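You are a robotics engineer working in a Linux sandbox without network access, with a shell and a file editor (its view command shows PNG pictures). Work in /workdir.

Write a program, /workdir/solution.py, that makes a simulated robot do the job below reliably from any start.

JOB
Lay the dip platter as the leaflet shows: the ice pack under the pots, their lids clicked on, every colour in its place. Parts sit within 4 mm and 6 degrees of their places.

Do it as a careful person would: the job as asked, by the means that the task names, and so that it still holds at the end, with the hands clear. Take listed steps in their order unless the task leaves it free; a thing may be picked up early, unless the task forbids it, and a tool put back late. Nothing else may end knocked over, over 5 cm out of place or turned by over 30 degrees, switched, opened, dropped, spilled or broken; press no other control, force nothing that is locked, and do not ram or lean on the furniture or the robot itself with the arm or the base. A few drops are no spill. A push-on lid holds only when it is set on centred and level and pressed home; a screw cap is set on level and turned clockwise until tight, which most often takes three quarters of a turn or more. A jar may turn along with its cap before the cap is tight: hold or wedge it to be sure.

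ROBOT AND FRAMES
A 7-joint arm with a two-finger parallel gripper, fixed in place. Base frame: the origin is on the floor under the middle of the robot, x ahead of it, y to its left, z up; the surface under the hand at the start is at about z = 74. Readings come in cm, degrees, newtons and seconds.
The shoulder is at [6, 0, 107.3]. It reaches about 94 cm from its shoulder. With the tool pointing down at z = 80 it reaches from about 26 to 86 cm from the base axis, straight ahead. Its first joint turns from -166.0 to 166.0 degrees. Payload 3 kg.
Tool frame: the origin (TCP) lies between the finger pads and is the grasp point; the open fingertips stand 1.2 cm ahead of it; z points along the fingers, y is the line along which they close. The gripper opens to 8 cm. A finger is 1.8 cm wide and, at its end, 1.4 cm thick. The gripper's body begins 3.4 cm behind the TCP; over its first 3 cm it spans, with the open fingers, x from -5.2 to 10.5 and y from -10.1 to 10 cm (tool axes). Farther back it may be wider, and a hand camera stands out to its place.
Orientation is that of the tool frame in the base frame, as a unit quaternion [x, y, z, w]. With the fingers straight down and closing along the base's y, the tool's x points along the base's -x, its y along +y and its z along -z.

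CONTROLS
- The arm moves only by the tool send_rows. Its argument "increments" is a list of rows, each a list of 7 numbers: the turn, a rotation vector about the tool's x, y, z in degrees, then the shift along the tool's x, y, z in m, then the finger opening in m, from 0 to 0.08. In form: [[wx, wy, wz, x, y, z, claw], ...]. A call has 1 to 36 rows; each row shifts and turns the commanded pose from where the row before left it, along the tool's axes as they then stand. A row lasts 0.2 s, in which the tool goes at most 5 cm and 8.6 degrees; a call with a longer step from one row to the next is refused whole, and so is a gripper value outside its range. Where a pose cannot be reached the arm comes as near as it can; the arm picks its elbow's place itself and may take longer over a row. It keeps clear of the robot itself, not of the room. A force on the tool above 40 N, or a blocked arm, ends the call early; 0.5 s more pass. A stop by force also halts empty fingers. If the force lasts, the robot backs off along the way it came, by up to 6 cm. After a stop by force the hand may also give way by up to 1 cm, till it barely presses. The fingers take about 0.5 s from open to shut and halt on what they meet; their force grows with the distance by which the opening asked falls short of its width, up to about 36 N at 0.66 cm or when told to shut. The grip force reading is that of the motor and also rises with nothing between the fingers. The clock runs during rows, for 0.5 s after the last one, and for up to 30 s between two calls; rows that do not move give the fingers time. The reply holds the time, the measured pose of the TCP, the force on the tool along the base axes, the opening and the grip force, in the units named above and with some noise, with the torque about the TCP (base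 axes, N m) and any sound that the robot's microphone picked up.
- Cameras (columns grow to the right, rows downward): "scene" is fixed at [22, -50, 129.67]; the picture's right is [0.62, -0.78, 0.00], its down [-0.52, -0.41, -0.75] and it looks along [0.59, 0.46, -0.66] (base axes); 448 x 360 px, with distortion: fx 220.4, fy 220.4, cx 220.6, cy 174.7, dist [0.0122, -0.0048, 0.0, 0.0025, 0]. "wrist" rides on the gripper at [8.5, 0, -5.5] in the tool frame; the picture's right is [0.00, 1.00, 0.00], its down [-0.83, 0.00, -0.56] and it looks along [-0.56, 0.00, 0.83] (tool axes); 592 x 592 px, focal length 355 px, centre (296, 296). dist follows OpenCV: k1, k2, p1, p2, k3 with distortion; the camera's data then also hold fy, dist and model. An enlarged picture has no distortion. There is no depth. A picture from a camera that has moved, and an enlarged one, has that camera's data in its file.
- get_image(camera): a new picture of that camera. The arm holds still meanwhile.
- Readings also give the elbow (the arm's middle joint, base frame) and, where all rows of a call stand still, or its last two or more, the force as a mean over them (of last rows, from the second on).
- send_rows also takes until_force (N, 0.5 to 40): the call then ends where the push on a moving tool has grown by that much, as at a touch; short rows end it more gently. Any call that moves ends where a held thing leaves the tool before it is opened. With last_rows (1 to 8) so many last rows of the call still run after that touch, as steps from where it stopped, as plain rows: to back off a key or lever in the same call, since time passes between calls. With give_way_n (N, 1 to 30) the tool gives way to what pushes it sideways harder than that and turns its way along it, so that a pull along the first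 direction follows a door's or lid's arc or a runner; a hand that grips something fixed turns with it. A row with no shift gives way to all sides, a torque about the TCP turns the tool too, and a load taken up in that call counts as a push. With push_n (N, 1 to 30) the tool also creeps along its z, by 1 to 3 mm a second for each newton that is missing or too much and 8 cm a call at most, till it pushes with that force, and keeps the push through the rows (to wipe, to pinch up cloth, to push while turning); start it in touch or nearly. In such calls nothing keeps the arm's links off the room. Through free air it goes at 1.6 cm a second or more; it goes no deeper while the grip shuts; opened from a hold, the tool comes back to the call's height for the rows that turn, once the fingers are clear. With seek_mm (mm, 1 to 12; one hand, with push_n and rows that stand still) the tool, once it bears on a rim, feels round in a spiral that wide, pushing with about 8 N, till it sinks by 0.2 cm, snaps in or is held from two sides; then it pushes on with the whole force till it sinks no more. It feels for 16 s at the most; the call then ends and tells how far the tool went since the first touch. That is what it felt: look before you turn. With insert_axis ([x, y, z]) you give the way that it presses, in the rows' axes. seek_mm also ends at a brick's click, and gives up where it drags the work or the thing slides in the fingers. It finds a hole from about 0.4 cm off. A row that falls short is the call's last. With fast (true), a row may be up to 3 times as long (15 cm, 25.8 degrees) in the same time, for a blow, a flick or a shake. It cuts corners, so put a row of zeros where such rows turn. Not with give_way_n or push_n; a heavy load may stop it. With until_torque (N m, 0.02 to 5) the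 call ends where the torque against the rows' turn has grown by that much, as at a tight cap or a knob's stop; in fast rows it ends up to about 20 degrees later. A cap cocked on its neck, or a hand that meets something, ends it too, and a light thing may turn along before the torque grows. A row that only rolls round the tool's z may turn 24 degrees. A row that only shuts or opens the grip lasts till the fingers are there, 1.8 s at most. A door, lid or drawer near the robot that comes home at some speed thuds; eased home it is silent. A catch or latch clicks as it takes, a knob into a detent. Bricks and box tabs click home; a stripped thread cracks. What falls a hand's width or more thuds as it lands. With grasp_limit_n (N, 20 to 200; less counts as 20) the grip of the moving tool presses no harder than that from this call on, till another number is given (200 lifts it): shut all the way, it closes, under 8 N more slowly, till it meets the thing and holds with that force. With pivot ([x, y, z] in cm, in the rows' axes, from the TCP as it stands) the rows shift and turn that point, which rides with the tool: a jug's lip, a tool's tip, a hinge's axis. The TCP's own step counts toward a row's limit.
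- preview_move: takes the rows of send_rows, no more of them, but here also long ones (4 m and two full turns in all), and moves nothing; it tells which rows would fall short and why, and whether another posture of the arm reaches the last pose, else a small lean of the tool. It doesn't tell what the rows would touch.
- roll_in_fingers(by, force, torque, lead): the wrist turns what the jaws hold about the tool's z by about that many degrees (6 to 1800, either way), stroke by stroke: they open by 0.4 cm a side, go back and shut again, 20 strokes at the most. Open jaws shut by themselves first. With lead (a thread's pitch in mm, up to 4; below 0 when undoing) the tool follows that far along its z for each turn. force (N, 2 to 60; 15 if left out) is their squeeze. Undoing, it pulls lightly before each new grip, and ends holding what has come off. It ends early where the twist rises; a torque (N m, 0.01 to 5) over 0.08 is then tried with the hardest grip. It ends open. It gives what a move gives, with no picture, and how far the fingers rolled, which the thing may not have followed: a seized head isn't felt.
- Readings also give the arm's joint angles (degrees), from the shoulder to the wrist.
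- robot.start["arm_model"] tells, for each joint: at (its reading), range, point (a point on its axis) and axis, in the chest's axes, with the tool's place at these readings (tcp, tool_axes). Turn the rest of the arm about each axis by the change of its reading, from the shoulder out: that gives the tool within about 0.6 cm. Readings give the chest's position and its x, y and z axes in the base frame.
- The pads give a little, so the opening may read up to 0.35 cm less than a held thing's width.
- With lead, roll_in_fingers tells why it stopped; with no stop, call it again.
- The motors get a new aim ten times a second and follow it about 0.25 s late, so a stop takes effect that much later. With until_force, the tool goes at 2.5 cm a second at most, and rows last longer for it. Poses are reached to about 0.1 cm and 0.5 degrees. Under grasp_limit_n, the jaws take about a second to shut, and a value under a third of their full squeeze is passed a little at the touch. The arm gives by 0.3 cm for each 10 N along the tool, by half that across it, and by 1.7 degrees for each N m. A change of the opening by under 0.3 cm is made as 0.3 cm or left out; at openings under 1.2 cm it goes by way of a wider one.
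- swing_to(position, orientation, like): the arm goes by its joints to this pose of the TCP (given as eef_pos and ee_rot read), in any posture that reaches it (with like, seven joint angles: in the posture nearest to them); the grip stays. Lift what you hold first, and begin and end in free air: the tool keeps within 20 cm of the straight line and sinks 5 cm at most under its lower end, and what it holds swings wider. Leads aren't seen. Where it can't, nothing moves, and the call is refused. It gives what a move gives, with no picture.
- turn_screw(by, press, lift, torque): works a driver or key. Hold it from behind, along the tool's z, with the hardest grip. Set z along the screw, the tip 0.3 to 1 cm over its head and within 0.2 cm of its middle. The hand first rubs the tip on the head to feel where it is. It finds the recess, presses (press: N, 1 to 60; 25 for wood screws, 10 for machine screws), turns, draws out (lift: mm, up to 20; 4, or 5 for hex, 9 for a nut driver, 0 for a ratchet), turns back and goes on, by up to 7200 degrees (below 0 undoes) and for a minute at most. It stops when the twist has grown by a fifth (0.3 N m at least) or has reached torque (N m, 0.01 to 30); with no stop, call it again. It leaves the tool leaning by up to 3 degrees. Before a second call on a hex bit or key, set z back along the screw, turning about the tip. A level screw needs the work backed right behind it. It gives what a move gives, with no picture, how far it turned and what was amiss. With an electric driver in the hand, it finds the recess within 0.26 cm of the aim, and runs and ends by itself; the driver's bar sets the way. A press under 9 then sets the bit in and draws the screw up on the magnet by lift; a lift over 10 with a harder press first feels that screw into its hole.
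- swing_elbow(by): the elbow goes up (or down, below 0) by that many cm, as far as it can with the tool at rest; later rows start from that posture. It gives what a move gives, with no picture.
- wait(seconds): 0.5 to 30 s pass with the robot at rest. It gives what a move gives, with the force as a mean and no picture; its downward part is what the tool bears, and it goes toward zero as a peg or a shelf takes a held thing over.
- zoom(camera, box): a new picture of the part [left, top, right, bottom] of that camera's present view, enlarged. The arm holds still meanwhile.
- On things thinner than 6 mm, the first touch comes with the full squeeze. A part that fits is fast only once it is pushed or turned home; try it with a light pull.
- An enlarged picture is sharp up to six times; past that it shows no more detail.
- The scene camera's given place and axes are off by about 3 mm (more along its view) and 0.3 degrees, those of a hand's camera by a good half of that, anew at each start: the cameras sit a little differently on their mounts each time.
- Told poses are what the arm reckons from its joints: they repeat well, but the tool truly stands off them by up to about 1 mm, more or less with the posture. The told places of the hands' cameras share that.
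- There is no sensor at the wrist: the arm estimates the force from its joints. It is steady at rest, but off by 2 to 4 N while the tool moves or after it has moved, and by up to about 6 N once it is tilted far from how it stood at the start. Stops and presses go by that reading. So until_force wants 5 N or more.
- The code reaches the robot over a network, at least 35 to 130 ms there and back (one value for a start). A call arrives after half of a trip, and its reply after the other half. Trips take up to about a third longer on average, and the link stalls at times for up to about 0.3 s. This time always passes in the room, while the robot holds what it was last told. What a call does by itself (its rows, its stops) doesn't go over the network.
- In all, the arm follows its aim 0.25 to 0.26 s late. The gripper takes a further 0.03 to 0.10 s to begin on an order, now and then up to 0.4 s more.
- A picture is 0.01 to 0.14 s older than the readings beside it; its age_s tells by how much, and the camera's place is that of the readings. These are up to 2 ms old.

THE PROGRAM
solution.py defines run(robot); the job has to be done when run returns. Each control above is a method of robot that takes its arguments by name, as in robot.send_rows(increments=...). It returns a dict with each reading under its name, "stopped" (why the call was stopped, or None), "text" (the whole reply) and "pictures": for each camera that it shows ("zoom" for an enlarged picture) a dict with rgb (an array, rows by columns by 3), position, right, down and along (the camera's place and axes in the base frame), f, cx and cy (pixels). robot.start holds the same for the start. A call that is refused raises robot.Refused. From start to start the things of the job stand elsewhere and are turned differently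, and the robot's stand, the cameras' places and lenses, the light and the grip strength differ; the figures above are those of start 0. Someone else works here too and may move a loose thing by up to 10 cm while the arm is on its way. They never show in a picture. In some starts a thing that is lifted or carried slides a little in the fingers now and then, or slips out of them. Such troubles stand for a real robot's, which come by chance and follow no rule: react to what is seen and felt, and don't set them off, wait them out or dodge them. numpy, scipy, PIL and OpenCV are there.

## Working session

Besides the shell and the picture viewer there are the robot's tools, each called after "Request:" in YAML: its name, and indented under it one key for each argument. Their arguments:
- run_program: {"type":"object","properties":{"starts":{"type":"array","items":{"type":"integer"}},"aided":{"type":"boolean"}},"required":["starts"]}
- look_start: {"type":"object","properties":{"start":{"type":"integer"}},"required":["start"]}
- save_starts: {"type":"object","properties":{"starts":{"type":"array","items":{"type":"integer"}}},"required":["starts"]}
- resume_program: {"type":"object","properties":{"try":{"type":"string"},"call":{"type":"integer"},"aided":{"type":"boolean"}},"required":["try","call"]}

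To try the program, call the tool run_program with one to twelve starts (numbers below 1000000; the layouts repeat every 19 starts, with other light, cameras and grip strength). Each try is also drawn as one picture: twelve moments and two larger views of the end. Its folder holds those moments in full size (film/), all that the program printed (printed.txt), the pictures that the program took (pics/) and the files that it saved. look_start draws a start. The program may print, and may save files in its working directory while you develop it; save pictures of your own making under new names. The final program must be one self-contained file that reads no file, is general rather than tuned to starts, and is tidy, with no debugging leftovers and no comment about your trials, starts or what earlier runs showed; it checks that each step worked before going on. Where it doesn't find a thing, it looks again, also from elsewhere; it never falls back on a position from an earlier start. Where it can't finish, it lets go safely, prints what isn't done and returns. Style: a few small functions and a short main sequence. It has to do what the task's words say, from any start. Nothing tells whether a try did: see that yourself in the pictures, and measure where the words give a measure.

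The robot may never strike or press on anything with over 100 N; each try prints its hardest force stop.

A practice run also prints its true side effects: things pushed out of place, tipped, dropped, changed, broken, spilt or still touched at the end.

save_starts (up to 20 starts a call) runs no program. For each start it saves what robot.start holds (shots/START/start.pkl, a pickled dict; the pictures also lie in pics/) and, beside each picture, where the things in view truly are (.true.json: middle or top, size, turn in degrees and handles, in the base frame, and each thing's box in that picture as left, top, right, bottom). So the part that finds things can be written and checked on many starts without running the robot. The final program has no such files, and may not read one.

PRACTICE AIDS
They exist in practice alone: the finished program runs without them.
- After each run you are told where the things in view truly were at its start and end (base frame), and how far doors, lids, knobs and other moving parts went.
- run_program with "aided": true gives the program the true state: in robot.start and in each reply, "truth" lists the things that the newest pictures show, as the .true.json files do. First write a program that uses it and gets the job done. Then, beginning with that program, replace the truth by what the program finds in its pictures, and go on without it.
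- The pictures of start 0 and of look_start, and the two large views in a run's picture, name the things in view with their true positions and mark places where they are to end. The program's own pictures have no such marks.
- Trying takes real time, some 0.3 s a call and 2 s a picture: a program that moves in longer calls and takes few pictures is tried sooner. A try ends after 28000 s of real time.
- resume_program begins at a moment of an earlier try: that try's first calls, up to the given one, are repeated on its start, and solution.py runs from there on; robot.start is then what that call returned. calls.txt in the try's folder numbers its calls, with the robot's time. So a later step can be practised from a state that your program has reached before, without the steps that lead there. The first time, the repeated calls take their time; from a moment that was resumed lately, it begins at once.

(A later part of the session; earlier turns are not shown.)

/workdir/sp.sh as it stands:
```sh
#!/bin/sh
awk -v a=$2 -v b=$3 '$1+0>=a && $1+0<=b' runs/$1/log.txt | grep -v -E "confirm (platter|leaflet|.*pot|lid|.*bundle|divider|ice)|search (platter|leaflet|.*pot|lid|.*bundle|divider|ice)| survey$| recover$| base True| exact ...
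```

```bash
cd /workdir && sed -n '/^ 66 /,/^ 72 /p;/^ 76 /,/^ 77 /p;/^ 86 /,/^ 89 /p' runs/036_start108/log.txt | grep -v -E "confirm (platter|leaflet|.*pot|lid|.*bundle|divider|ice)" | cut -c1-190; echo; ./sp.sh 036_start109 10 262 | grep -v -E "confirm spoon True.*\[ ?[78]\.[0-9]+ -4[12]" | cut -c1-130 | grep -v -E "plan (.*pot|lid)|CHECK (.*pot|lid)|press_on|snap" | head -120
```

```text
 66 c400 t685 confirm spoon True [0.74, 0.75, 0.75] [-17.11   0.87   0.45] ERR [0.04 0.13 0.07] yaw 0.2 tilt 90/90 
 66 c400 t685 plan spoon PARK pick [ 87. -37.   2.] put [-90. -53.  -0.] open 4.4
 66 c403 t690   exact [-0.07  0.01  0.01 -0.37 -0.13  0.1 ]
 66 c404 t693     send_rows stopped in row 9: the force on the tool changed by None F [0.6, 1.2, 4.0] w 4.41 [-16.66  10.68   1.44]
 66 c404 t693   lower (np.float64(3.2), 0.4) left 0.12 F [0.6 1.2 4. ]
 66 c406 t695   !! pick_up the fingers did not close on it
 66 c406 t695   !! pick_up the fingers did not close on it
 66 c406 t695 recover
 66 c408 t698 survey
 72 c433 t733 search spoon True [0.47, 0.46, 0.24, 0.62, 0.52, 0.61, 0.58, 0.61] [-17.72  -3.66   0.45] ERR [ 0.01 -0.23  0.08] yaw -0.6 tilt 90/90
 76 c449 t795 confirm spoon True [0.78, 0.78, 0.78] [-17.75  -3.23   0.45] ERR [-0.02  0.19  0.08] yaw -0.5 tilt 90/90 
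 76 c449 t795 plan spoon PARK pick [ 90. -37.   0.] put [-90. -53.  -0.] open 4.4
 76 c452 t799   exact [-0.08  0.04 -0.09 -0.22 -0.23 -0.45]
 76 c453 t802     send_rows stopped in row 9: the force on the tool changed by None F [1.5, 1.5, 2.8] w 4.41 [-17.73   6.58   1.44]
 76 c453 t802   lower (np.float64(3.2), 0.4) left 0.22 F [1.5 1.5 2.8]
 76 c455 t805   !! pick_up the fingers did not close on it
 76 c455 t805   !! pick_up the fingers did not close on it
 76 c455 t805 recover
 76 c457 t808 survey
 82 c482 t843 search spoon True [0.42, 0.45, 0.37, 0.37, 0.51, 0.59, 0.6, 0.56] [-18.16  -4.63   0.45] ERR [0.07 0.01 0.07] yaw -0.6 tilt 90/90
 84 c490 t877 confirm spoon True [0.65, 0.64, 0.65] [-18.27  -4.87   0.45] ERR [-0.   -0.24  0.07] yaw -1.0 tilt 90/90 
 84 c490 t877 confirm spoon True [0.75, 0.75, 0.66, 0.66] [  0.4 -42.    0.8] ERR [-0.01  0.06  0.12] yaw 0.2 tilt 0/0 
 84 c490 t877 plan spoon PARK pick [ 86. -37.   3.] put [-90. -53.  -0.] open 4.4
 86 c498 t892 confirm spoon True [0.76, 0.76, 0.74] [-18.21  -4.53   0.45] ERR [0.02 0.11 0.07] yaw -0.5 tilt 90/90 
 86 c498 t892 confirm spoon True [0.76, 0.76, 0.74] [-18.21  -4.53   0.45] ERR [0.02 0.11 0.07] yaw -0.5 tilt 90/90 
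 86 c498 t892 plan spoon PARK pick [ 86. -37.   2.] put [-90. -53.  -0.] open 4.4
 86 c498 t892 plan spoon PARK pick [ 86. -37.   2.] put [-90. -53.  -0.] open 4.4
 86 c502 t899     send_rows stopped in row 9: the force on the tool changed by None F [0.2, 1.9, 2.5] w 4.35 [-17.52   5.21   1.46]
 86 c502 t899     send_rows stopped in row 9: the force on the tool changed by None F [0.2, 1.9, 2.5] w 4.35 [-17.52   5.21   1.46]
 86 c502 t899   lower (np.float64(3.2), 0.4) left 0.20 F [0.2 1.9 2.5]
 86 c502 t899   lower (np.float64(3.2), 0.4) left 0.20 F [0.2 1.9 2.5]
 88 c511 t914   inhand [0.15, 0.72, 0.47, 0.7, 0.4, 0.7] SLID [-0.28  0.19  0.37 -0.55 -2.74  1.23] w 2.19 ERR [-0.04  0.    0.2 ] yaw -7.1 tilt 3/2
 88 c511 t914   inhand [0.15, 0.72, 0.47, 0.7, 0.4, 0.7] SLID [-0.28  0.19  0.37 -0.55 -2.74  1.23] w 2.19 ERR [-0.04  0.    0.2 ] yaw -7.1 tilt 3/2
 88 c512 t921     send_rows stopped in row 5: the held thing left the tool; th thud, thud, thud, thud F [-0.2, -0.4, 2.4] w 0.0 [  7.98 -40.97  14.  ]
 88 c512 t921     send_rows stopped in row 5: the held thing left the tool; th thud, thud, thud, thud F [-0.2, -0.4, 2.4] w 0.0 [  7.98 -40.97  14.  ]
 88 c512 t921   !! move_exactly it slipped out of the fingers
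 88 c512 t921   !! move_exactly it slipped out of the fingers
 88 c512 t921   !! go_in it slipped out of the fingers
 88 c512 t921   !! go_in it slipped out of the fingers
 88 c512 t921   !! put_down it slipped out of the fingers
 88 c512 t921   !! put_down it slipped out of the fingers
 88 c512 t921 recover
 88 c512 t921 recover
 88 c513 t922     send_rows None thud F [-0.3, -0.2, 2.0] w 0.4 [  7.98 -40.96  13.97]
 88 c513 t922     send_rows None thud F [-0.3, -0.2, 2.0] w 0.4 [  7.98 -40.96  13.97]
 88 c514 t924 survey
 88 c514 t924 survey
 94 c539 t962 search spoon False [0.1, 0.15, 0.19, 0.19, 0.13, 0.2, 0.19, 0.13] [  8.03 -42.02   4.18] (true far [ 68.6 -26.5  80.4])
 94 c539 t962 search spoon False [0.1, 0.15, 0.19, 0.19, 0.13, 0.2, 0.19, 0.13] [  8.03 -42.02   4.18] (true far [ 68.6 -26.5  80.4])
100 c564 t1017 search spoon True [0.15, 0.16, 0.24, 0.43, 0.47, 0.53, 0.53, 0.55] [-6.2  15.15  1.15] (true far [ 68.6 -26.5  80.4])
100 c564 t1017 search spoon True [0.15, 0.16, 0.24, 0.43, 0.47, 0.53, 0.53, 0.55] [-6.2  15.15  1.15] (true far [ 68.6 -26.5  80.4])
102 c572 t1060 confirm spoon False [0.34] [-6.2  15.15  1.15] (true far [ 68.6 -26.5  80.4]) 
102 c572 t1060 confirm spoon False [0.34] [-6.2  15.15  1.15] (true far [ 68.6 -26.5  80.4]) 
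102 c572 t1060 survey
102 c572 t1060 survey
108 c597 t1093 search spoon False [0.15, 0.15, 0.16, 0.19, 0.18, 0.17, 0.17, 0.13] [-6.21 15.19  1.13] (true far [ 68.6 -26.5  80.4])
108 c597 t1093 search spoon False [0.15, 0.15, 0.16, 0.19, 0.18, 0.17, 0.17, 0.13] [-6.21 15.19  1.13] (true far [ 68.6 -26.5  80.4])
114 c622 t1153 search spoon True [0.49, 0.47, 0.48, 0.41, 0.35, 0.41, 0.41, 0.36] [10.98  5.27 -0.  ] (true far [ 68.6 -26.5  80.4])
114 c622 t1153 search spoon True [0.49, 0.47, 0.48, 0.41, 0.35, 0.41, 0.41, 0.36] [10.98  5.27 -0.  ] (true far [ 68.6 -26.5  80.4])
116 c630 t1191 confirm spoon False [0.23] [10.98  5.27 -0.  ] (true far [ 68.6 -26.5  80.4]) 
116 c630 t1191 confirm spoon False [0.23] [10.98  5.27 -0.  ] (true far [ 68.6 -26.5  80.4]) 
116 c630 t1191 survey
116 c630 t1191 survey
122 c655 t1225 search spoon False [0.21, 0.2, 0.22, 0.18, 0.17, 0.18, 0.14, 0.13] [11.01  5.31 -0.04] (true far [ 68.6 -26.5  80.4])
122 c655 t1225 search spoon False [0.21, 0.2, 0.22, 0.18, 0.17, 0.18, 0.14, 0.13] [11.01  5.31 -0.04] (true far [ 68.6 -26.5  80.4])
128 c680 t1282 search spoon True [0.53, 0.44, 0.53, 0.49, 0.43, 0.24, 0.55, 0.18] [-8.86 15.09  1.22] (true far [ 68.6 -26.5  80.4])
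128 c680 t1282 search spoon True [0.53, 0.44, 0.53, 0.49, 0.43, 0.24, 0.55, 0.18] [-8.86 15.09  1.22] (true far [ 68.6 -26.5  80.4])
130 c688 t1325 confirm spoon False [0.29] [-8.86 15.09  1.22] (true far [ 68.6 -26.5  80.4]) 
130 c688 t1325 confirm spoon False [0.29] [-8.86 15.09  1.22] (true far [ 68.6 -26.5  80.4]) 
130 c690 t1329 survey
130 c690 t1329 survey
136 c715 t1362 search spoon False [0.18, 0.18, 0.27, 0.12, 0.19, 0.19, 0.22, 0.15] [-8.88 15.11  1.23] (true far [ 68.6 -26.5  80.4])
136 c715 t1362 search spoon False [0.18, 0.18, 0.27, 0.12, 0.19, 0.19, 0.22, 0.15] [-8.88 15.11  1.23] (true far [ 68.6 -26.5  80.4])
142 c740 t1417 search spoon True [0.58, 0.6, 0.53, 0.58, 0.58, 0.49, 0.61, 0.25] [-9.43 15.1   1.28] (true far [ 68.6 -26.5  80.4])
142 c740 t1417 search spoon True [0.58, 0.6, 0.53, 0.58, 0.58, 0.49, 0.61, 0.25] [-9.43 15.1   1.28] (true far [ 68.6 -26.5  80.4])
144 c748 t1456 confirm spoon False [0.3] [-9.43 15.1   1.28] (true far [ 68.6 -26.5  80.4]) 
144 c748 t1456 confirm spoon False [0.3] [-9.43 15.1   1.28] (true far [ 68.6 -26.5  80.4]) 
144 c748 t1456 survey
144 c748 t1456 survey
150 c773 t1489 search spoon False [0.14, 0.19, 0.13, 0.2, 0.15, 0.19, 0.28, 0.14] [-9.42 15.12  1.27] (true far [ 68.6 -26.5  80.4])
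150 c773 t1489 search spoon False [0.14, 0.19, 0.13, 0.2, 0.15, 0.19, 0.28, 0.14] [-9.42 15.12  1.27] (true far [ 68.6 -26.5  80.4])
156 c798 t1547 search spoon True [0.5, 0.51, 0.53, 0.68, 0.41, 0.53, 0.47, 0.67] [-7.32 14.17  2.45] (true far [ 68.6 -26.5  80.4])
156 c798 t1547 search spoon True [0.5, 0.51, 0.53, 0.68, 0.41, 0.53, 0.47, 0.67] [-7.32 14.17  2.45] (true far [ 68.6 -26.5  80.4])
158 c806 t1589 confirm spoon False [0.19] [-7.32 14.17  2.45] (true far [ 68.6 -26.5  80.4]) 
158 c806 t1589 confirm spoon False [0.19] [-7.32 14.17  2.45] (true far [ 68.6 -26.5  80.4]) 
158 c806 t1589 survey
158 c806 t1589 survey
164 c831 t1623 search spoon True [0.09, 0.19, 0.17, 0.16, 0.21, 0.18, 0.45, 0.36] [10.7  -7.22 -0.01] (true far [ 68.6 -26.5  80.4])
164 c831 t1623 search spoon True [0.09, 0.19, 0.17, 0.16, 0.21, 0.18, 0.45, 0.36] [10.7  -7.22 -0.01] (true far [ 68.6 -26.5  80.4])
166 c839 t1658 confirm spoon False [0.19] [10.7  -7.22 -0.01] (true far [ 68.6 -26.5  80.4]) 
166 c839 t1658 confirm spoon False [0.19] [10.7  -7.22 -0.01] (true far [ 68.6 -26.5  80.4]) 
166 c841 t1662   !! recover the spoon is lost
166 c841 t1662   !! recover the spoon is lost
166 c841 t1662 FAILED the spoon is lost
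166 c841 t1662 FAILED the spoon is lost
166 c841 t1662 plan spoon  pick [90.  0. -0.] put [90.  0.  0.] open 1.9
166 c841 t1662 plan spoon  pick [90.  0. -0.] put [90.  0.  0.] open 1.9
167 c845 t1670 confirm spoon True [0.55, 0.55, 0.52, 0.48] [  0.42 -42.08   0.8 ] ERR [-0.05 -0.05 -0.01] yaw 0.1 tilt 0/0 
167 c845 t1670 confirm spoon True [0.55, 0.55, 0.52, 0.48] [  0.42 -42.08   0.8 ] ERR [-0.05 -0.05 -0.01] yaw 0.1 tilt 0/0 
167 c845 t1670 plan spoon  pick [90.  0. -0.] put [90.  0.  0.] open 1.9
167 c845 t1670 plan spoon  pick [90.  0. -0.] put [90.  0.  0.] open 1.9
167 c849 t1677   lower (np.float64(3.0), 0.4) left 0.04 F [ 0.3 -2.3  0.2]
167 c849 t1677   lower (np.float64(3.0), 0.4) left 0.04 F [ 0.3 -2.3  0.2]
168 c856 t1683   exact [-0.02  0.02 -0.06  0.    0.    0.  ]
168 c856 t1683   exact [-0.02  0.02 -0.06  0.    0.    0.  ]
168 c857 t1684 SLIDE 0.8377688704694043 0.7
168 c857 t1684 SLIDE 0.8377688704694043 0.7
169 c865 t1696   inhand [0.39, 0.39, 0.31, 0.55, 0.48, 0.49]  w 0.7 ERR [-0.03 -0.28  0.75] yaw -0.1 tilt 0/0
169 c865 t1696   inhand [0.39, 0.39, 0.31, 0.55, 0.48, 0.49]  w 0.7 ERR [-0.03 -0.28  0.75] yaw -0.1 tilt 0/0
169 c865 t1696   base True q 0.90 vis 0.44 [ 5.01 -0.26  4.07] ERR [-0.05 -0.12  0.06] yaw 0.1 tilt 0/0
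169 c865 t1696   base True q 0.90 vis 0.44 [ 5.01 -0.26  4.07] ERR [-0.05 -0.12  0.06] yaw 0.1 tilt 0/0
169 c868 t1700   exact [ 0.01 -0.1  -0.   -0.   -0.   -0.22]
169 c868 t1700   exact [ 0.01 -0.1  -0.   -0.   -0.   -0.22]
169 c869 t1704     send_rows stopped in row 19: the force on the tool changed b None F [0.0, 1.9, 1.4] w 0.7 [ 5.01 -4.72 11.71]
169 c869 t1704     send_rows stopped in row 19: the force on the tool changed b None F [0.0, 1.9, 1.4] w 0.7 [ 5.01 -4.72 11.71]
169 c869 t1704   lower (np.float32(5.0003314),) left 0.80 F [0.  1.9 1.4]
169 c869 t1704   lower (np.float32(5.0003314),) left 0.80 F [0.  1.9 1.4]
169 c869 t1704   go_in 0.8003314018249483 dz 0.70
169 c869 t1704   go_in 0.8003314018249483 dz 0.70
170 c873 t1709 confirm spoon True [0.47, 0.48, 0.48] [ 5.01 -4.85  2.67] ERR [-0.05 -0.21  0.06] yaw -0.6 tilt 0/0 off 0.19 0.0
170 c873 t1709 confirm spoon True [0.47, 0.48, 0.48] [ 5.01 -4.85  2.67] ERR [-0.05 -0.21  0.06] yaw -0.6 tilt 0/0 off 0.19 0.0
170 c873 t1709   base True q 0.86 vis 0.43 [ 5.01 -0.27  4.04] ERR [-0.06 -0.13  0.02] yaw 0.1 tilt 0/0
170 c873 t1709   base True q 0.86 vis 0.43 [ 5.01 -0.27  4.04] ERR [-0.06 -0.13  0.02] yaw 0.1 tilt 0/0
170 c873 t1709 CHECK spoon off 0.19 0.0
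170 c873 t1709 CHECK spoon off 0.19 0.0
170 c873 t1709 RECOVERED 0
170 c873 t1709 RECOVERED 0
170 c873 t1709 plan spoon PARK pick [89.  0. -0.] put [-0. -0. -0.] open 2.9
170 c873 t1709 plan spoon PARK pick [89.  0. -0.] put [-0. -0. -0.] open 2.9
172 c881 t1720 confirm spoon True [0.82, 0.81, 0.72] [ 5.01 -4.71  2.63] ERR [-0.06 -0.07  0.02] yaw -1.3 tilt 0/0 off 0.04 0.0
172 c881 t1720 confirm spoon True [0.82, 0.81, 0.72] [ 5.01 -4.71  2.63] ERR [-0.06 -0.07  0.02] yaw -1.3 tilt 0/0 off 0.04 0.0
172 c881 t1720 plan spoon PARK pick [89. -0. -0.] put [-0. -0. -0.] open 2.9
172 c881 t1720 plan spoon PARK pick [89. -0. -0.] put [-0. -0. -0.] open 2.9
172 c883 t1725   lower (np.float64(3.0), 0.4) left 0.03 F [-1.1  0.3  3.1]
172 c883 t1725   lower (np.float64(3.0), 0.4) left 0.03 F [-1.1  0.3  3.1]
174 c892 t1737   inhand [0.3, 0.3, 0.29, 0.39, 0.38, 0.39]  w 0.74 ERR [-0.1  -0.04  0.03] yaw -1.1 tilt 1/0
174 c892 t1737   inhand [0.3, 0.3, 0.29, 0.39, 0.38, 0.39]  w 0.74 ERR [-0.1  -0.04  0.03] yaw -1.1 tilt 1/0
174 c895 t1742   exact [-0.02  0.01 -0.08 -0.33 -0.09 -0.11]
174 c895 t1742   exact [-0.02  0.01 -0.08 -0.33 -0.09 -0.11]
174 c896 t1745   lower (np.float32(3.0),) left 0.18 F [-2.5  0.2  5. ]
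174 c896 t1745   lower (np.float32(3.0),) left 0.18 F [-2.5  0.2  5. ]
175 c898 t1746   STICKS True 5
175 c898 t1746   STICKS True 5
175 c898 t1746   go_in 0.18000000000000682 dz 0.00
175 c898 t1746   go_in 0.18000000000000682 dz 0.00
176 c902 t1750 confirm spoon True [0.41, 0.41, 0.41, 0.41] [  7.98 -42.03   0.78] ERR [ 0.01  0.01 -0.02] yaw -1.3 tilt 0/0 
176 c902 t1750 confirm spoon True [0.41, 0.41, 0.41, 0.41] [  7.98 -42.03   0.78] ERR [ 0.01  0.01 -0.02] yaw -1.3 tilt 0/0 
176 c902 t1750 CHECK spoon off 37.58 0.0
176 c902 t1750 CHECK spoon off 37.58 0.0
176 c902 t1750 plan spoon  pick [-0.  0. -0.] put [90.  0.  0.] open 1.9
176 c902 t1750 plan spoon  pick [-0.  0. -0.] put [90.  0.  0.] open 1.9
177 c906 t1754 confirm spoon True [0.42, 0.42, 0.42, 0.41] [  7.99 -42.     0.8 ] ERR [ 0.02  0.04 -0.  ] yaw -1.3 tilt 0/0 
177 c906 t1754 confirm spoon True [0.42, 0.42, 0.42, 0.41] [  7.99 -42.     0.8 ] ERR [ 0.02  0.04 -0.  ] yaw -1.3 tilt 0/0 
177 c906 t1754 plan spoon  pick [-0.  0. -0.] put [90.  0.  0.] open 1.9
177 c906 t1754 plan spoon  pick [-0.  0. -0.] put [90.  0.  0.] open 1.9
177 c910 t1761   lower (np.float64(3.0), 0.4) left 0.05 F [-0.5  0.5  0.4]
177 c910 t1761   lower (np.float64(3.0), 0.4) left 0.05 F [-0.5  0.5  0.4]
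178 c916 t1766 SLIDE 1.6642264315652247 0.67
178 c916 t1766 SLIDE 1.6642264315652247 0.67
179 c923 t1778   inhand [0.23, 0.4, 0.24, 0.53, 0.21, 0.53] SLID [ 0.87  0.14  1.25 -0.74  5.39  0.27] w 0.65 ERR [ 0.02 -0.43  0.4 ] yaw -0.1 tilt 5/1
179 c923 t1778   inhand [0.23, 0.4, 0.24, 0.53, 0.21, 0.53] SLID [ 0.87  0.14  1.25 -0.74  5.39  0.27] w 0.65 ERR [ 0.02 -0.43  0.4 ] yaw -0.1 tilt 5/1
179 c923 t1778   base True q 0.78 vis 0.42 [ 5.02 -0.23  4.02] ERR [-0.04 -0.09  0.  ] yaw 0.1 tilt 0/0
179 c923 t1778   base True q 0.78 vis 0.42 [ 5.02 -0.23  4.02] ERR [-0.04 -0.09  0.  ] yaw 0.1 tilt 0/0
179 c926 t1783   exact [-0.07 -0.02  0.02  0.21  0.02 -0.34]
179 c926 t1783   exact [-0.07 -0.02  0.02  0.21  0.02 -0.34]
179 c927 t1785     send_rows stopped in row 4: the force on the tool changed by None F [-0.3, -0.4, 1.5] w 0.65 [ 5.01 -4.68 16.8 ]
179 c927 t1785     send_rows stopped in row 4: the force on the tool changed by None F [-0.3, -0.4, 1.5] w 0.65 [ 5.01 -4.68 16.8 ]
179 c927 t1785   lower (np.float32(5.000339),) left 4.59 F [-0.3 -0.4  1.5]
179 c927 t1785   lower (np.float32(5.000339),) left 4.59 F [-0.3 -0.4  1.5]
179 c928 t1802   FEEL sank 0.18 clock: 1801.9 eef_pos: [73.11, 11.0, 90.6] ee_rot: [0.714, -0.699, -0.03, -0.037] wrist_force: [-2.2, -3.8, 7.2] mean force: [-1.39, -0.69, 8.97] moment: [-0.
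179 c928 t1802   FEEL sank 0.18 clock: 1801.9 eef_pos: [73.11, 11.0, 90.6] ee_rot: [0.714, -0.699, -0.03, -0.037] wrist_force: [-2.2, -3.8, 7.2] mean force: [-1.39, -0.69, 8.97] moment: [-0.
179 c928 t1802   go_in 4.410339031219479 dz 4.33
179 c928 t1802   go_in 4.410339031219479 dz 4.33
180 c933 t1806   inhand [0.52, 0.52, 0.45, 0.43, 0.4, 0.43]  w 0.65 ERR [ 0.02 -0.46  0.14] yaw -0.5 tilt 0/6
180 c933 t1806   inhand [0.52, 0.52, 0.45, 0.43, 0.4, 0.43]  w 0.65 ERR [ 0.02 -0.46  0.14] yaw -0.5 tilt 0/6
< truncated lines 176-626 >
...one F [-2.5, 0.3, 3.1] w 0.91 [ -4.65 -11.83   5.42]
306 c1601 t3121     send_rows stopped in row 6: the force on the tool changed by None F [-2.5, 0.3, 3.1] w 0.91 [ -4.65 -11.83   5.42]
306 c1601 t3121   lower (1.6, 0.2) left 0.93 F [-2.5  0.3  3.1]
306 c1601 t3121   lower (1.6, 0.2) left 0.93 F [-2.5  0.3  3.1]
306 c1603 t3123   rub [-0.    1.82 -0.  ] [ -4.61 -10.05   5.43] [-1.1 -1.1  4.1]
306 c1603 t3123   rub [-0.    1.82 -0.  ] [ -4.61 -10.05   5.43] [-1.1 -1.1  4.1]
307 c1606 t3126   base True q 0.84 vis 0.34 [-0.01  0.01 -0.1 ] ERR [-0.   -0.02 -0.09] yaw -0.2 tilt 0/0
307 c1606 t3126   base True q 0.84 vis 0.34 [-0.01  0.01 -0.1 ] ERR [-0.   -0.02 -0.09] yaw -0.2 tilt 0/0
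307 c1606 t3126 CHECK corn bundle off 0.13 1.1
307 c1606 t3126 CHECK corn bundle off 0.13 1.1
307 c1606 t3126 plan radish bundle  pick [ 0. -0.  0.] put [-0.  0. -0.] open 4.3
307 c1606 t3126 plan radish bundle  pick [ 0. -0.  0.] put [-0.  0. -0.] open 4.3
308 c1610 t3133 plan radish bundle  pick [-0.  0.  0.] put [-0.  0. -0.] open 4.3
308 c1610 t3133 plan radish bundle  pick [-0.  0.  0.] put [-0.  0. -0.] open 4.3
308 c1613 t3138   exact [ 0.01 -0.04  0.05  0.11 -0.   -0.1 ]
308 c1613 t3138   exact [ 0.01 -0.04  0.05  0.11 -0.   -0.1 ]
308 c1614 t3140   lower (np.float64(3.0), 0.4) left -0.02 F [-0.3  0.9  2.7]
308 c1614 t3140   lower (np.float64(3.0), 0.4) left -0.02 F [-0.3  0.9  2.7]
310 c1622 t3148   inhand [0.68, 0.68, 0.54, 0.55, 0.63, 0.7]  w 3.36 ERR [-0.04 -0.02  0.03] yaw 0.2 tilt 0/0
310 c1622 t3148   inhand [0.68, 0.68, 0.54, 0.55, 0.63, 0.7]  w 3.36 ERR [-0.04 -0.02  0.03] yaw 0.2 tilt 0/0
310 c1622 t3148   base True q 0.84 vis 0.34 [-0.03  0.   -0.09] ERR [-0.03 -0.04 -0.08] yaw -0.2 tilt 0/0
310 c1622 t3148   base True q 0.84 vis 0.34 [-0.03  0.   -0.09] ERR [-0.03 -0.04 -0.08] yaw -0.2 tilt 0/0
310 c1626 t3155   lower (1.5,) left 0.00 F [-0.5  0.6  1.9]
310 c1626 t3155   lower (1.5,) left 0.00 F [-0.5  0.6  1.9]
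310 c1626 t3155   go_in 0.0 dz 1.42
310 c1626 t3155   go_in 0.0 dz 1.42
311 c1630 t3159   base True q 0.86 vis 0.45 [-0.03  0.03 -0.1 ] ERR [-0.02 -0.01 -0.09] yaw -0.1 tilt 0/0
311 c1630 t3159   base True q 0.86 vis 0.45 [-0.03  0.03 -0.1 ] ERR [-0.02 -0.01 -0.09] yaw -0.1 tilt 0/0
311 c1630 t3159 CHECK radish bundle off 0.06 0.1
311 c1630 t3159 CHECK radish bundle off 0.06 0.1
311 c1630 t3159 plan pepper bundle  pick [-40.  -0.  -0.] put [-0.  0. -0.] open 4.3
311 c1630 t3159 plan pepper bundle  pick [-40.  -0.  -0.] put [-0.  0. -0.] open 4.3
312 c1634 t3168 plan pepper bundle  pick [-41.  -0.  -0.] put [-0.  0. -0.] open 4.3
312 c1634 t3168 plan pepper bundle  pick [-41.  -0.  -0.] put [-0.  0. -0.] open 4.3
312 c1637 t3173   exact [ 0.06 -0.08 -0.02 -0.32  0.12 -0.05]
312 c1637 t3173   exact [ 0.06 -0.08 -0.02 -0.32  0.12 -0.05]
312 c1638 t3175   lower (np.float64(3.0), 0.4) left 0.03 F [-1.4 -0.3  2.6]
312 c1638 t3175   lower (np.float64(3.0), 0.4) left 0.03 F [-1.4 -0.3  2.6]
314 c1646 t3186   inhand [0.49, 0.49, 0.41, 0.47, 0.47, 0.53]  w 3.19 ERR [-0.05 -0.08 -0.01] yaw 0.1 tilt 1/1
314 c1646 t3186   inhand [0.49, 0.49, 0.41, 0.47, 0.47, 0.53]  w 3.19 ERR [-0.05 -0.08 -0.01] yaw 0.1 tilt 1/1
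314 c1646 t3186   base True q 0.84 vis 0.40 [-0.08  0.04 -0.08] ERR [-0.07 -0.   -0.07] yaw -0.1 tilt 0/0
314 c1646 t3186   base True q 0.84 vis 0.40 [-0.08  0.04 -0.08] ERR [-0.07 -0.   -0.07] yaw -0.1 tilt 0/0
314 c1649 t3190   exact [ 0.06 -0.02 -0.05  0.23  0.35  0.14]
314 c1649 t3190   exact [ 0.06 -0.02 -0.05  0.23  0.35  0.14]
314 c1650 t3192   lower (1.5,) left 0.01 F [-0.2 -1.2  2.6]
314 c1650 t3192   lower (1.5,) left 0.01 F [-0.2 -1.2  2.6]
314 c1650 t3192   go_in 0.009999999999990905 dz 1.43
314 c1650 t3192   go_in 0.009999999999990905 dz 1.43
315 c1654 t3196   base True q 0.85 vis 0.55 [-0.05  0.04 -0.08] ERR [-0.05  0.   -0.07] yaw -0.2 tilt 0/0
315 c1654 t3196   base True q 0.85 vis 0.55 [-0.05  0.04 -0.08] ERR [-0.05  0.   -0.07] yaw -0.2 tilt 0/0
315 c1654 t3196 CHECK pepper bundle off 0.10 0.4
315 c1654 t3196 CHECK pepper bundle off 0.10 0.4
315 c1654 t3196 plan cucumber bundle  pick [-0.  0.  0.] put [-0.  0. -0.] open 4.3
315 c1654 t3196 plan cucumber bundle  pick [-0.  0.  0.] put [-0.  0. -0.] open 4.3
316 c1658 t3205 plan cucumber bundle  pick [ 1. -0.  0.] put [-0.  0. -0.] open 4.3
316 c1658 t3205 plan cucumber bundle  pick [ 1. -0.  0.] put [-0.  0. -0.] open 4.3
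316 c1662 t3212   lower (np.float64(3.0), 0.4) left 0.02 F [-0.7  1.7  2.8]
316 c1662 t3212   lower (np.float64(3.0), 0.4) left 0.02 F [-0.7  1.7  2.8]
318 c1670 t3222   inhand [0.56, 0.56, 0.43, 0.42, 0.5, 0.58]  w 3.25 ERR [-0.21 -0.1   0.02] yaw -0.0 tilt 1/0
318 c1670 t3222   inhand [0.56, 0.56, 0.43, 0.42, 0.5, 0.58]  w 3.25 ERR [-0.21 -0.1   0.02] yaw -0.0 tilt 1/0
318 c1670 t3222   base True q 0.85 vis 0.31 [-0.08  0.02 -0.13] ERR [-0.08 -0.02 -0.11] yaw -0.2 tilt 0/0
318 c1670 t3222   base True q 0.85 vis 0.31 [-0.08  0.02 -0.13] ERR [-0.08 -0.02 -0.11] yaw -0.2 tilt 0/0
318 c1674 t3229   lower (1.5,) left 0.01 F [0.1 0.7 4. ]
318 c1674 t3229   lower (1.5,) left 0.01 F [0.1 0.7 4. ]
318 c1674 t3229   go_in 0.010000000000005116 dz 1.43
318 c1674 t3229   go_in 0.010000000000005116 dz 1.43
319 c1678 t3233   base True q 0.83 vis 0.44 [-0.04  0.04 -0.11] ERR [-0.04  0.   -0.1 ] yaw -0.2 tilt 0/0
319 c1678 t3233   base True q 0.83 vis 0.44 [-0.04  0.04 -0.11] ERR [-0.04  0.   -0.1 ] yaw -0.2 tilt 0/0
319 c1678 t3233 CHECK cucumber bundle off 0.07 0.2
319 c1678 t3233 CHECK cucumber bundle off 0.07 0.2
319 c1678 t3233 plan carrot bundle  pick [-31.  -1.  -2.] put [-0.  0.  7.] open 4.3
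319 c1678 t3233 plan carrot bundle  pick [-31.  -1.  -2.] put [-0.  0.  7.] open 4.3
320 c1682 t3242 plan carrot bundle  pick [-33.  -0.  -0.] put [-0.  0. -0.] open 4.3
320 c1682 t3242 plan carrot bundle  pick [-33.  -0.  -0.] put [-0.  0. -0.] open 4.3
320 c1685 t3247   exact [ 0.   -0.01  0.06  0.47 -0.02 -0.09]
320 c1685 t3247   exact [ 0.   -0.01  0.06  0.47 -0.02 -0.09]
320 c1686 t3249   lower (np.float64(3.0), 0.4) left 0.08 F [-1.2  0.1  1.3]
320 c1686 t3249   lower (np.float64(3.0), 0.4) left 0.08 F [-1.2  0.1  1.3]
322 c1694 t3259   inhand [0.54, 0.54, 0.45, 0.45, 0.59, 0.67]  w 3.38 ERR [-0.2  -0.    0.02] yaw -0.9 tilt 0/0
322 c1694 t3259   inhand [0.54, 0.54, 0.45, 0.45, 0.59, 0.67]  w 3.38 ERR [-0.2  -0.    0.02] yaw -0.9 tilt 0/0
322 c1694 t3259   base True q 0.85 vis 0.20 [-0.09 -0.01 -0.14] ERR [-0.09 -0.04 -0.13] yaw -0.2 tilt 0/0
322 c1694 t3259   base True q 0.85 vis 0.20 [-0.09 -0.01 -0.14] ERR [-0.09 -0.04 -0.13] yaw -0.2 tilt 0/0
322 c1696 t3264   lower (1.5,) left 0.10 F [0.6 0.9 0.9]
322 c1696 t3264   lower (1.5,) left 0.10 F [0.6 0.9 0.9]
322 c1696 t3264   go_in 0.10000000000000853 dz 0.80
322 c1696 t3264   go_in 0.10000000000000853 dz 0.80
323 c1700 t3268   base True q 0.83 vis 0.35 [-0.07  0.02 -0.12] ERR [-0.06 -0.02 -0.11] yaw -0.1 tilt 0/0
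323 c1700 t3268   base True q 0.83 vis 0.35 [-0.07  0.02 -0.12] ERR [-0.06 -0.02 -0.11] yaw -0.1 tilt 0/0
323 c1700 t3268 CHECK carrot bundle off 0.17 0.3
323 c1700 t3268 CHECK carrot bundle off 0.17 0.3

 10 plan ice pack pick [90. 0. -0.] put [90. 0. -0.] open 6.0
 12 plan ice pack pick [90. 0. -0.] put [90. 0. -0.] open 6.0
 14 inhand [..0.75] w 5.59 ERR [-0.09 3.96 -0.08] yaw -0.8 tilt 0/0
 14 go_in 0.09999999999999432 dz 3.75
 15 CHECK ice pack off 1.97 11.8
 15 lies_flat
 15 rub [-0.06 0.12 -0. ] [4.78 0.2 5.59] [0.6 1.9 2. ]
 16 !! check it is not where it was put
 24 confirm spoon True [..0.79] [ 0.51 -42.04 0.8 ] ERR [ 0.07 0.05 -0.07] yaw 0.1 tilt 0/0 
 24 plan ice pack NONE
 24 STROKE ice pack [0. 0.7 0. ]
 32 confirm spoon True [..0.79] [ 0.49 -42.04 0.8 ] ERR [ 0.04 0.05 -0.05] yaw 0.1 tilt 0/0 
 32 plan ice pack NONE
 32 STROKE ice pack [-0. 3.5 0. ]
 40 confirm spoon True [..0.78] [ 0.49 -42.05 0.8 ] ERR [ 0.05 0.04 -0.06] yaw 0.1 tilt 0/0 
 40 lies_flat
 43 inhand [..0.91] w 1.81 ERR [ 0.03 0.06 -0. ] yaw -0.3 tilt 1/1
 43 go_in 0.22012233257292735 dz 0.06
 47 inhand [..0.83] w 4.78 ERR [-0.03 0.07 0.02] yaw 19.7 tilt 1/1
 47 go_in 0.1201212120056141 dz 0.03
 51 inhand [..0.84] w 4.81 ERR [ 0.05 0.07 -0. ] yaw -0.1 tilt 1/1
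 51 go_in 0.06012621879577296 dz -0.04
 55 inhand [..0.82] w 4.75 ERR [ 0.01 0.09 -0.07] yaw -1.5 tilt 1/1
 55 go_in 0.07012693405151538 dz -0.01
 59 inhand [..0.9] w 5.48 ERR [-0.01 -0.04 -0.05] yaw -2.3 tilt 0/0
 59 go_in 0.06941495859786073 dz -0.03
 63 inhand [..0.9] w 5.45 ERR [-0.01 0.1 -0.11] yaw 1.9 tilt 0/1
 63 go_in 0.033907260545859685 dz -0.07
 67 inhand [..0.87] w 5.48 (true far [73.3 10.4 81.7])
 67 go_in 0.07309327970897073 dz -0.03
 68 plan spoon pick [90. 0. -0.] put [90. 0. -0.] open 1.9
 69 confirm spoon True [..0.4] [ 0.41 -42. 0.8 ] ERR [-0.03 0.09 -0.06] yaw 0.1 tilt 0/0 
 69 plan spoon pick [90. 0. -0.] put [90. 0. -0.] open 1.9
 70 DROP spoon [ 0.38 -42.01 5.67]
 70 !! put_down dropped on purpose
 76 search spoon True [..0.76] [ 0.38 -42.07 0.79] ERR [0.06 0.13 0.01] yaw 0.1 tilt 0/0
 78 confirm spoon True [..0.77] [ 0.4 -42.09 0.79] ERR [0.07 0.11 0.01] yaw 0.0 tilt 0/0 
 78 plan spoon pick [ 1. 0. -0.] put [-0. 0. 0.] open 4.4
 80 confirm spoon True [..0.83] [ 0.36 -42.11 0.79] ERR [0.03 0.09 0.01] yaw -0.9 tilt 0/0 
 80 plan spoon pick [ 0. 0. -0.] put [-0. 0. 0.] open 4.4
 82 inhand [..0.82] w 2.3 ERR [-0.03 0.05 -0.02] yaw -1.2 tilt 0/0
 82 go_in 0.11013685226440373 dz 0.02
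 83 confirm spoon True [0.77, 0.77, 0.62] [5.16 4.41 2.6 ] ERR [-0. 0.06 0.01] yaw -0.9 tilt 3/2 off 0.23 2.8
 83 CHECK spoon off 0.20 2.8
 83 RECOVERED 1
 83 plan spoon PARK pick [90. 2. -2.] put [-45. -0. -0.] open 2.9
 85 confirm spoon True [0.86, 0.86, 0.69] [5.12 4.34 2.61] ERR [-0.04 0.02 0.01] yaw -0.9 tilt 3/2 off 0.24 2.6
 85 plan spoon PARK pick [90. 1. -2.] put [-45. -0. -0.] open 2.9
 87 inhand [..0.52] w 0.78 ERR [ 0.02 0.07 -0.02] yaw 0.7 tilt 0/0
 88 STICKS True 5
 88 go_in 0.10999999999999943 dz -0.04
 89 confirm spoon True [..0.45] [ 0.46 -41.84 0.79] ERR [-0.07 0.25 0.01] yaw 0.2 tilt 0/0 
 89 CHECK spoon off 46.52 0.0
 89 plan spoon pick [-46. -0. 0.] put [90. 0. 0.] open 1.9
 90 confirm spoon True [..0.45] [ 0.54 -41.91 0.8 ] ERR [0.01 0.18 0.02] yaw 0.1 tilt 0/0 
 90 plan spoon pick [-46. -0. 0.] put [90. 0. 0.] open 1.9
 91 DROP spoon [ -5.24 -10.56 6.65]
 91 !! put_down dropped on purpose
 97 search spoon True [..0.7] [ -5.83 -11.06 1.25] ERR [ 0.03 -0. -0.05] yaw 1.1 tilt 90/90
 99 confirm spoon True [0.74, 0.75, 0.72] [ -5.83 -11.05 1.25] ERR [ 0.05 0.01 -0.05] yaw 0.9 tilt 90/90 
 99 plan spoon PARK pick [-56. 0. -0.] put [-60. -0. -0.] open 2.5
101 confirm spoon True [0.76, 0.75, 0.69] [ -5.86 -11.08 1.25] ERR [ 0.04 -0.02 -0.05] yaw 0.8 tilt 90/90 
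101 plan spoon PARK pick [-56. 0. -0.] put [-60. -0. -0.] open 2.5
102 !! put_down it slipped out of the fingers
102 send_rows None thud F [0.0, 0.3, 1.6] w 1.32 [-5.72 -9.07 7.96]
108 search spoon True [..0.45] [ -4.92 -12.24 1.19] ERR [-0.03 0.19 0.08] yaw -9.2 tilt 80/81
110 confirm spoon True [0.69, 0.68, 0.49] [ -4.81 -12.4 1.18] ERR [0.01 0.02 0.02] yaw -6.8 tilt 80/81 
110 plan spoon PARK pick [111. -38. -21.] put [-45. -27. -27.] open 4.4
112 confirm spoon True [0.69, 0.68, 0.55] [ -4.74 -12.4 1.19] ERR [ 0.01 -0.01 0.03] yaw -6.1 tilt 80/81 
112 plan spoon PARK pick [112. -37. -22.] put [-45. -27. -27.] open 4.4
118 search spoon True [..0.74] [ -4.27 -13.31 1.25] ERR [ 0.03 0. -0.03] yaw 0.1 tilt 90/90
120 confirm spoon True [0.76, 0.76, 0.74] [ -4.21 -13.29 1.25] ERR [ 0.06 0.02 -0.04] yaw 0.4 tilt 90/90 
120 plan spoon PARK pick [74. 0. 0.] put [60. -0. -0.] open 2.5
122 confirm spoon True [0.7, 0.69, 0.71] [ -3.93 -13.2 1.25] ERR [ 0.17 0.06 -0.04] yaw 2.3 tilt 90/90 
122 plan spoon PARK pick [106. -22. -6.] put [ 90. -23. -0.] open 1.4
124 confirm spoon True [0.78, 0.8, 0.78] [ -4.32 -13.35 1.25] ERR [-0. -0.03 -0.04] yaw 0.0 tilt 90/90 
124 plan spoon PARK pick [74. -0. 0.] put [60. -0. -0.] open 3.0
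126 confirm spoon True [0.68, 0.67, 0.69] [ -3.94 -13.2 1.25] ERR [ 0.16 0.06 -0.04] yaw 2.3 tilt 90/90 
126 plan spoon PARK pick [106. -22. -6.] put [ 90. -23. -0.] open 1.4
128 confirm spoon True [0.79, 0.79, 0.75] [ -4.3 -13.33 1.25] ERR [-0. -0.02 -0.04] yaw 0.2 tilt 90/90 
128 plan spoon PARK pick [74. 0. 0.] put [60. -0. -0.] open 3.0
128 !! hover_over it does not keep still
134 search spoon True [..0.73] [ -4.32 -13.32 1.25] ERR [ 0.02 -0. -0.05] yaw -0.1 tilt 90/90
136 confirm spoon True [0.79, 0.79, 0.8] [ -4.26 -13.29 1.25] ERR [ 0.05 0.02 -0.05] yaw 0.2 tilt 90/90 
136 plan spoon PARK pick [74. -0. 0.] put [60. -0. -0.] open 2.5
138 confirm spoon True [0.74, 0.74, 0.71] [ -4.29 -13.29 1.25] ERR [ 0.01 0.02 -0.05] yaw 0.3 tilt 90/90 
138 plan spoon PARK pick [74. 0. 0.] put [60. -0. -0.] open 2.5
144 search spoon True [..0.66] [ -5.09 -12.75 1.25] ERR [ 0.1 -0.01 -0.06] yaw -0.8 tilt 90/90
146 confirm spoon True [0.73, 0.73, 0.67] [ -5.06 -12.76 1.25] ERR [ 0.1 -0.01 -0.06] yaw -0.5 tilt 90/90 
146 plan spoon PARK pick [73. 14. -4.] put [90. 15. -0.] open 2.9
148 confirm spoon True [0.68, 0.71, 0.64] [ -5.04 -12.8 1.25] ERR [ 0.08 -0.04 -0.06] yaw -0.1 tilt 90/90 
148 plan spoon PARK pick [74. 14. -4.] put [90. 15. -0.] open 2.9
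150 inhand [..0.68] w 0.78 ERR [-0. -0.08 0.06] yaw 0.1 tilt 90/90
150 go_in -0.009999999999990905 dz 0.04
151 confirm spoon True [0.79, 0.83, 0.69] [-22.78 3.37 0.41] ERR [-0.05 0.04 0.04] yaw 7.3 tilt 89/90 
151 CHECK spoon off 29.75 80.7
151 plan spoon pick [ 93. -37. 6.] put [ 1. 1. -52.] open 4.4
153 confirm spoon True [0.88, 0.89, 0.81] [-22.8 3.39 0.46] ERR [-0.04 0.07 0.04] yaw 0.0 tilt 90/90 
153 plan spoon pick [ 90. -45. 0.] put [ 1. 1. -45.] open 4.4
155 inhand [..0.81] w 2.24 ERR [0.02 0.07 0.01] yaw -9.4 tilt 0/0
155 go_in 0.09021505355835302 dz 0.03
156 confirm spoon True [0.78, 0.79, 0.76] [5.75 4.45 2.6 ] ERR [ 0.11 0.04 -0. ] yaw -9.0 tilt 0/0 off 0.04 0.0
156 CHECK spoon off 0.02 0.0
156 RECOVERED 5
156 plan spoon PARK pick [92. 0. -0.] put [-45. -0. -0.] open 2.9
158 confirm spoon True [0.79, 0.81, 0.83] [5.6 4.4 2.61] ERR [-0.04 -0.01 -0. ] yaw -2.1 tilt 0/0 off 0.18 0.0
158 plan spoon PARK pick [99. 0. -0.] put [-45. -0. -0.] open 2.9
160 inhand [..0.53] w 0.78 ERR [ 0.08 0.06 -0.01] yaw -1.4 tilt 0/0
161 STICKS True 5
161 go_in 0.12000000000000455 dz 0.02
162 confirm spoon True [..0.44] [ 0.57 -41.93 0.79] ERR [ 0.05 0.06 -0.01] yaw -2.3 tilt 0/0 
162 CHECK spoon off 46.77 0.0
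162 plan spoon pick [-45. -0. 0.] put [91. 0. 0.] open 1.9
163 confirm spoon True [..0.42] [ 0.58 -41.93 0.8 ] ERR [0.06 0.06 0. ] yaw -2.3 tilt 0/0 
163 plan spoon pick [-45. -0. 0.] put [91. 0. 0.] open 1.9
164 DROP spoon [ -1.57 -29.27 6.5 ]
164 !! put_down dropped on purpose
170 search spoon True [..0.84] [ 3.52 -30.51 1.24] ERR [ 0.1 0.05 -0.05] yaw -0.0 tilt 90/90
172 confirm spoon True [0.9, 0.9, 0.87] [ 3.49 -30.5 1.24] ERR [ 0.07 0.06 -0.05] yaw -0.1 tilt 90/90 
172 plan spoon PARK pick [86. 0. -0.] put [90. -0. -0.] open 4.4
```

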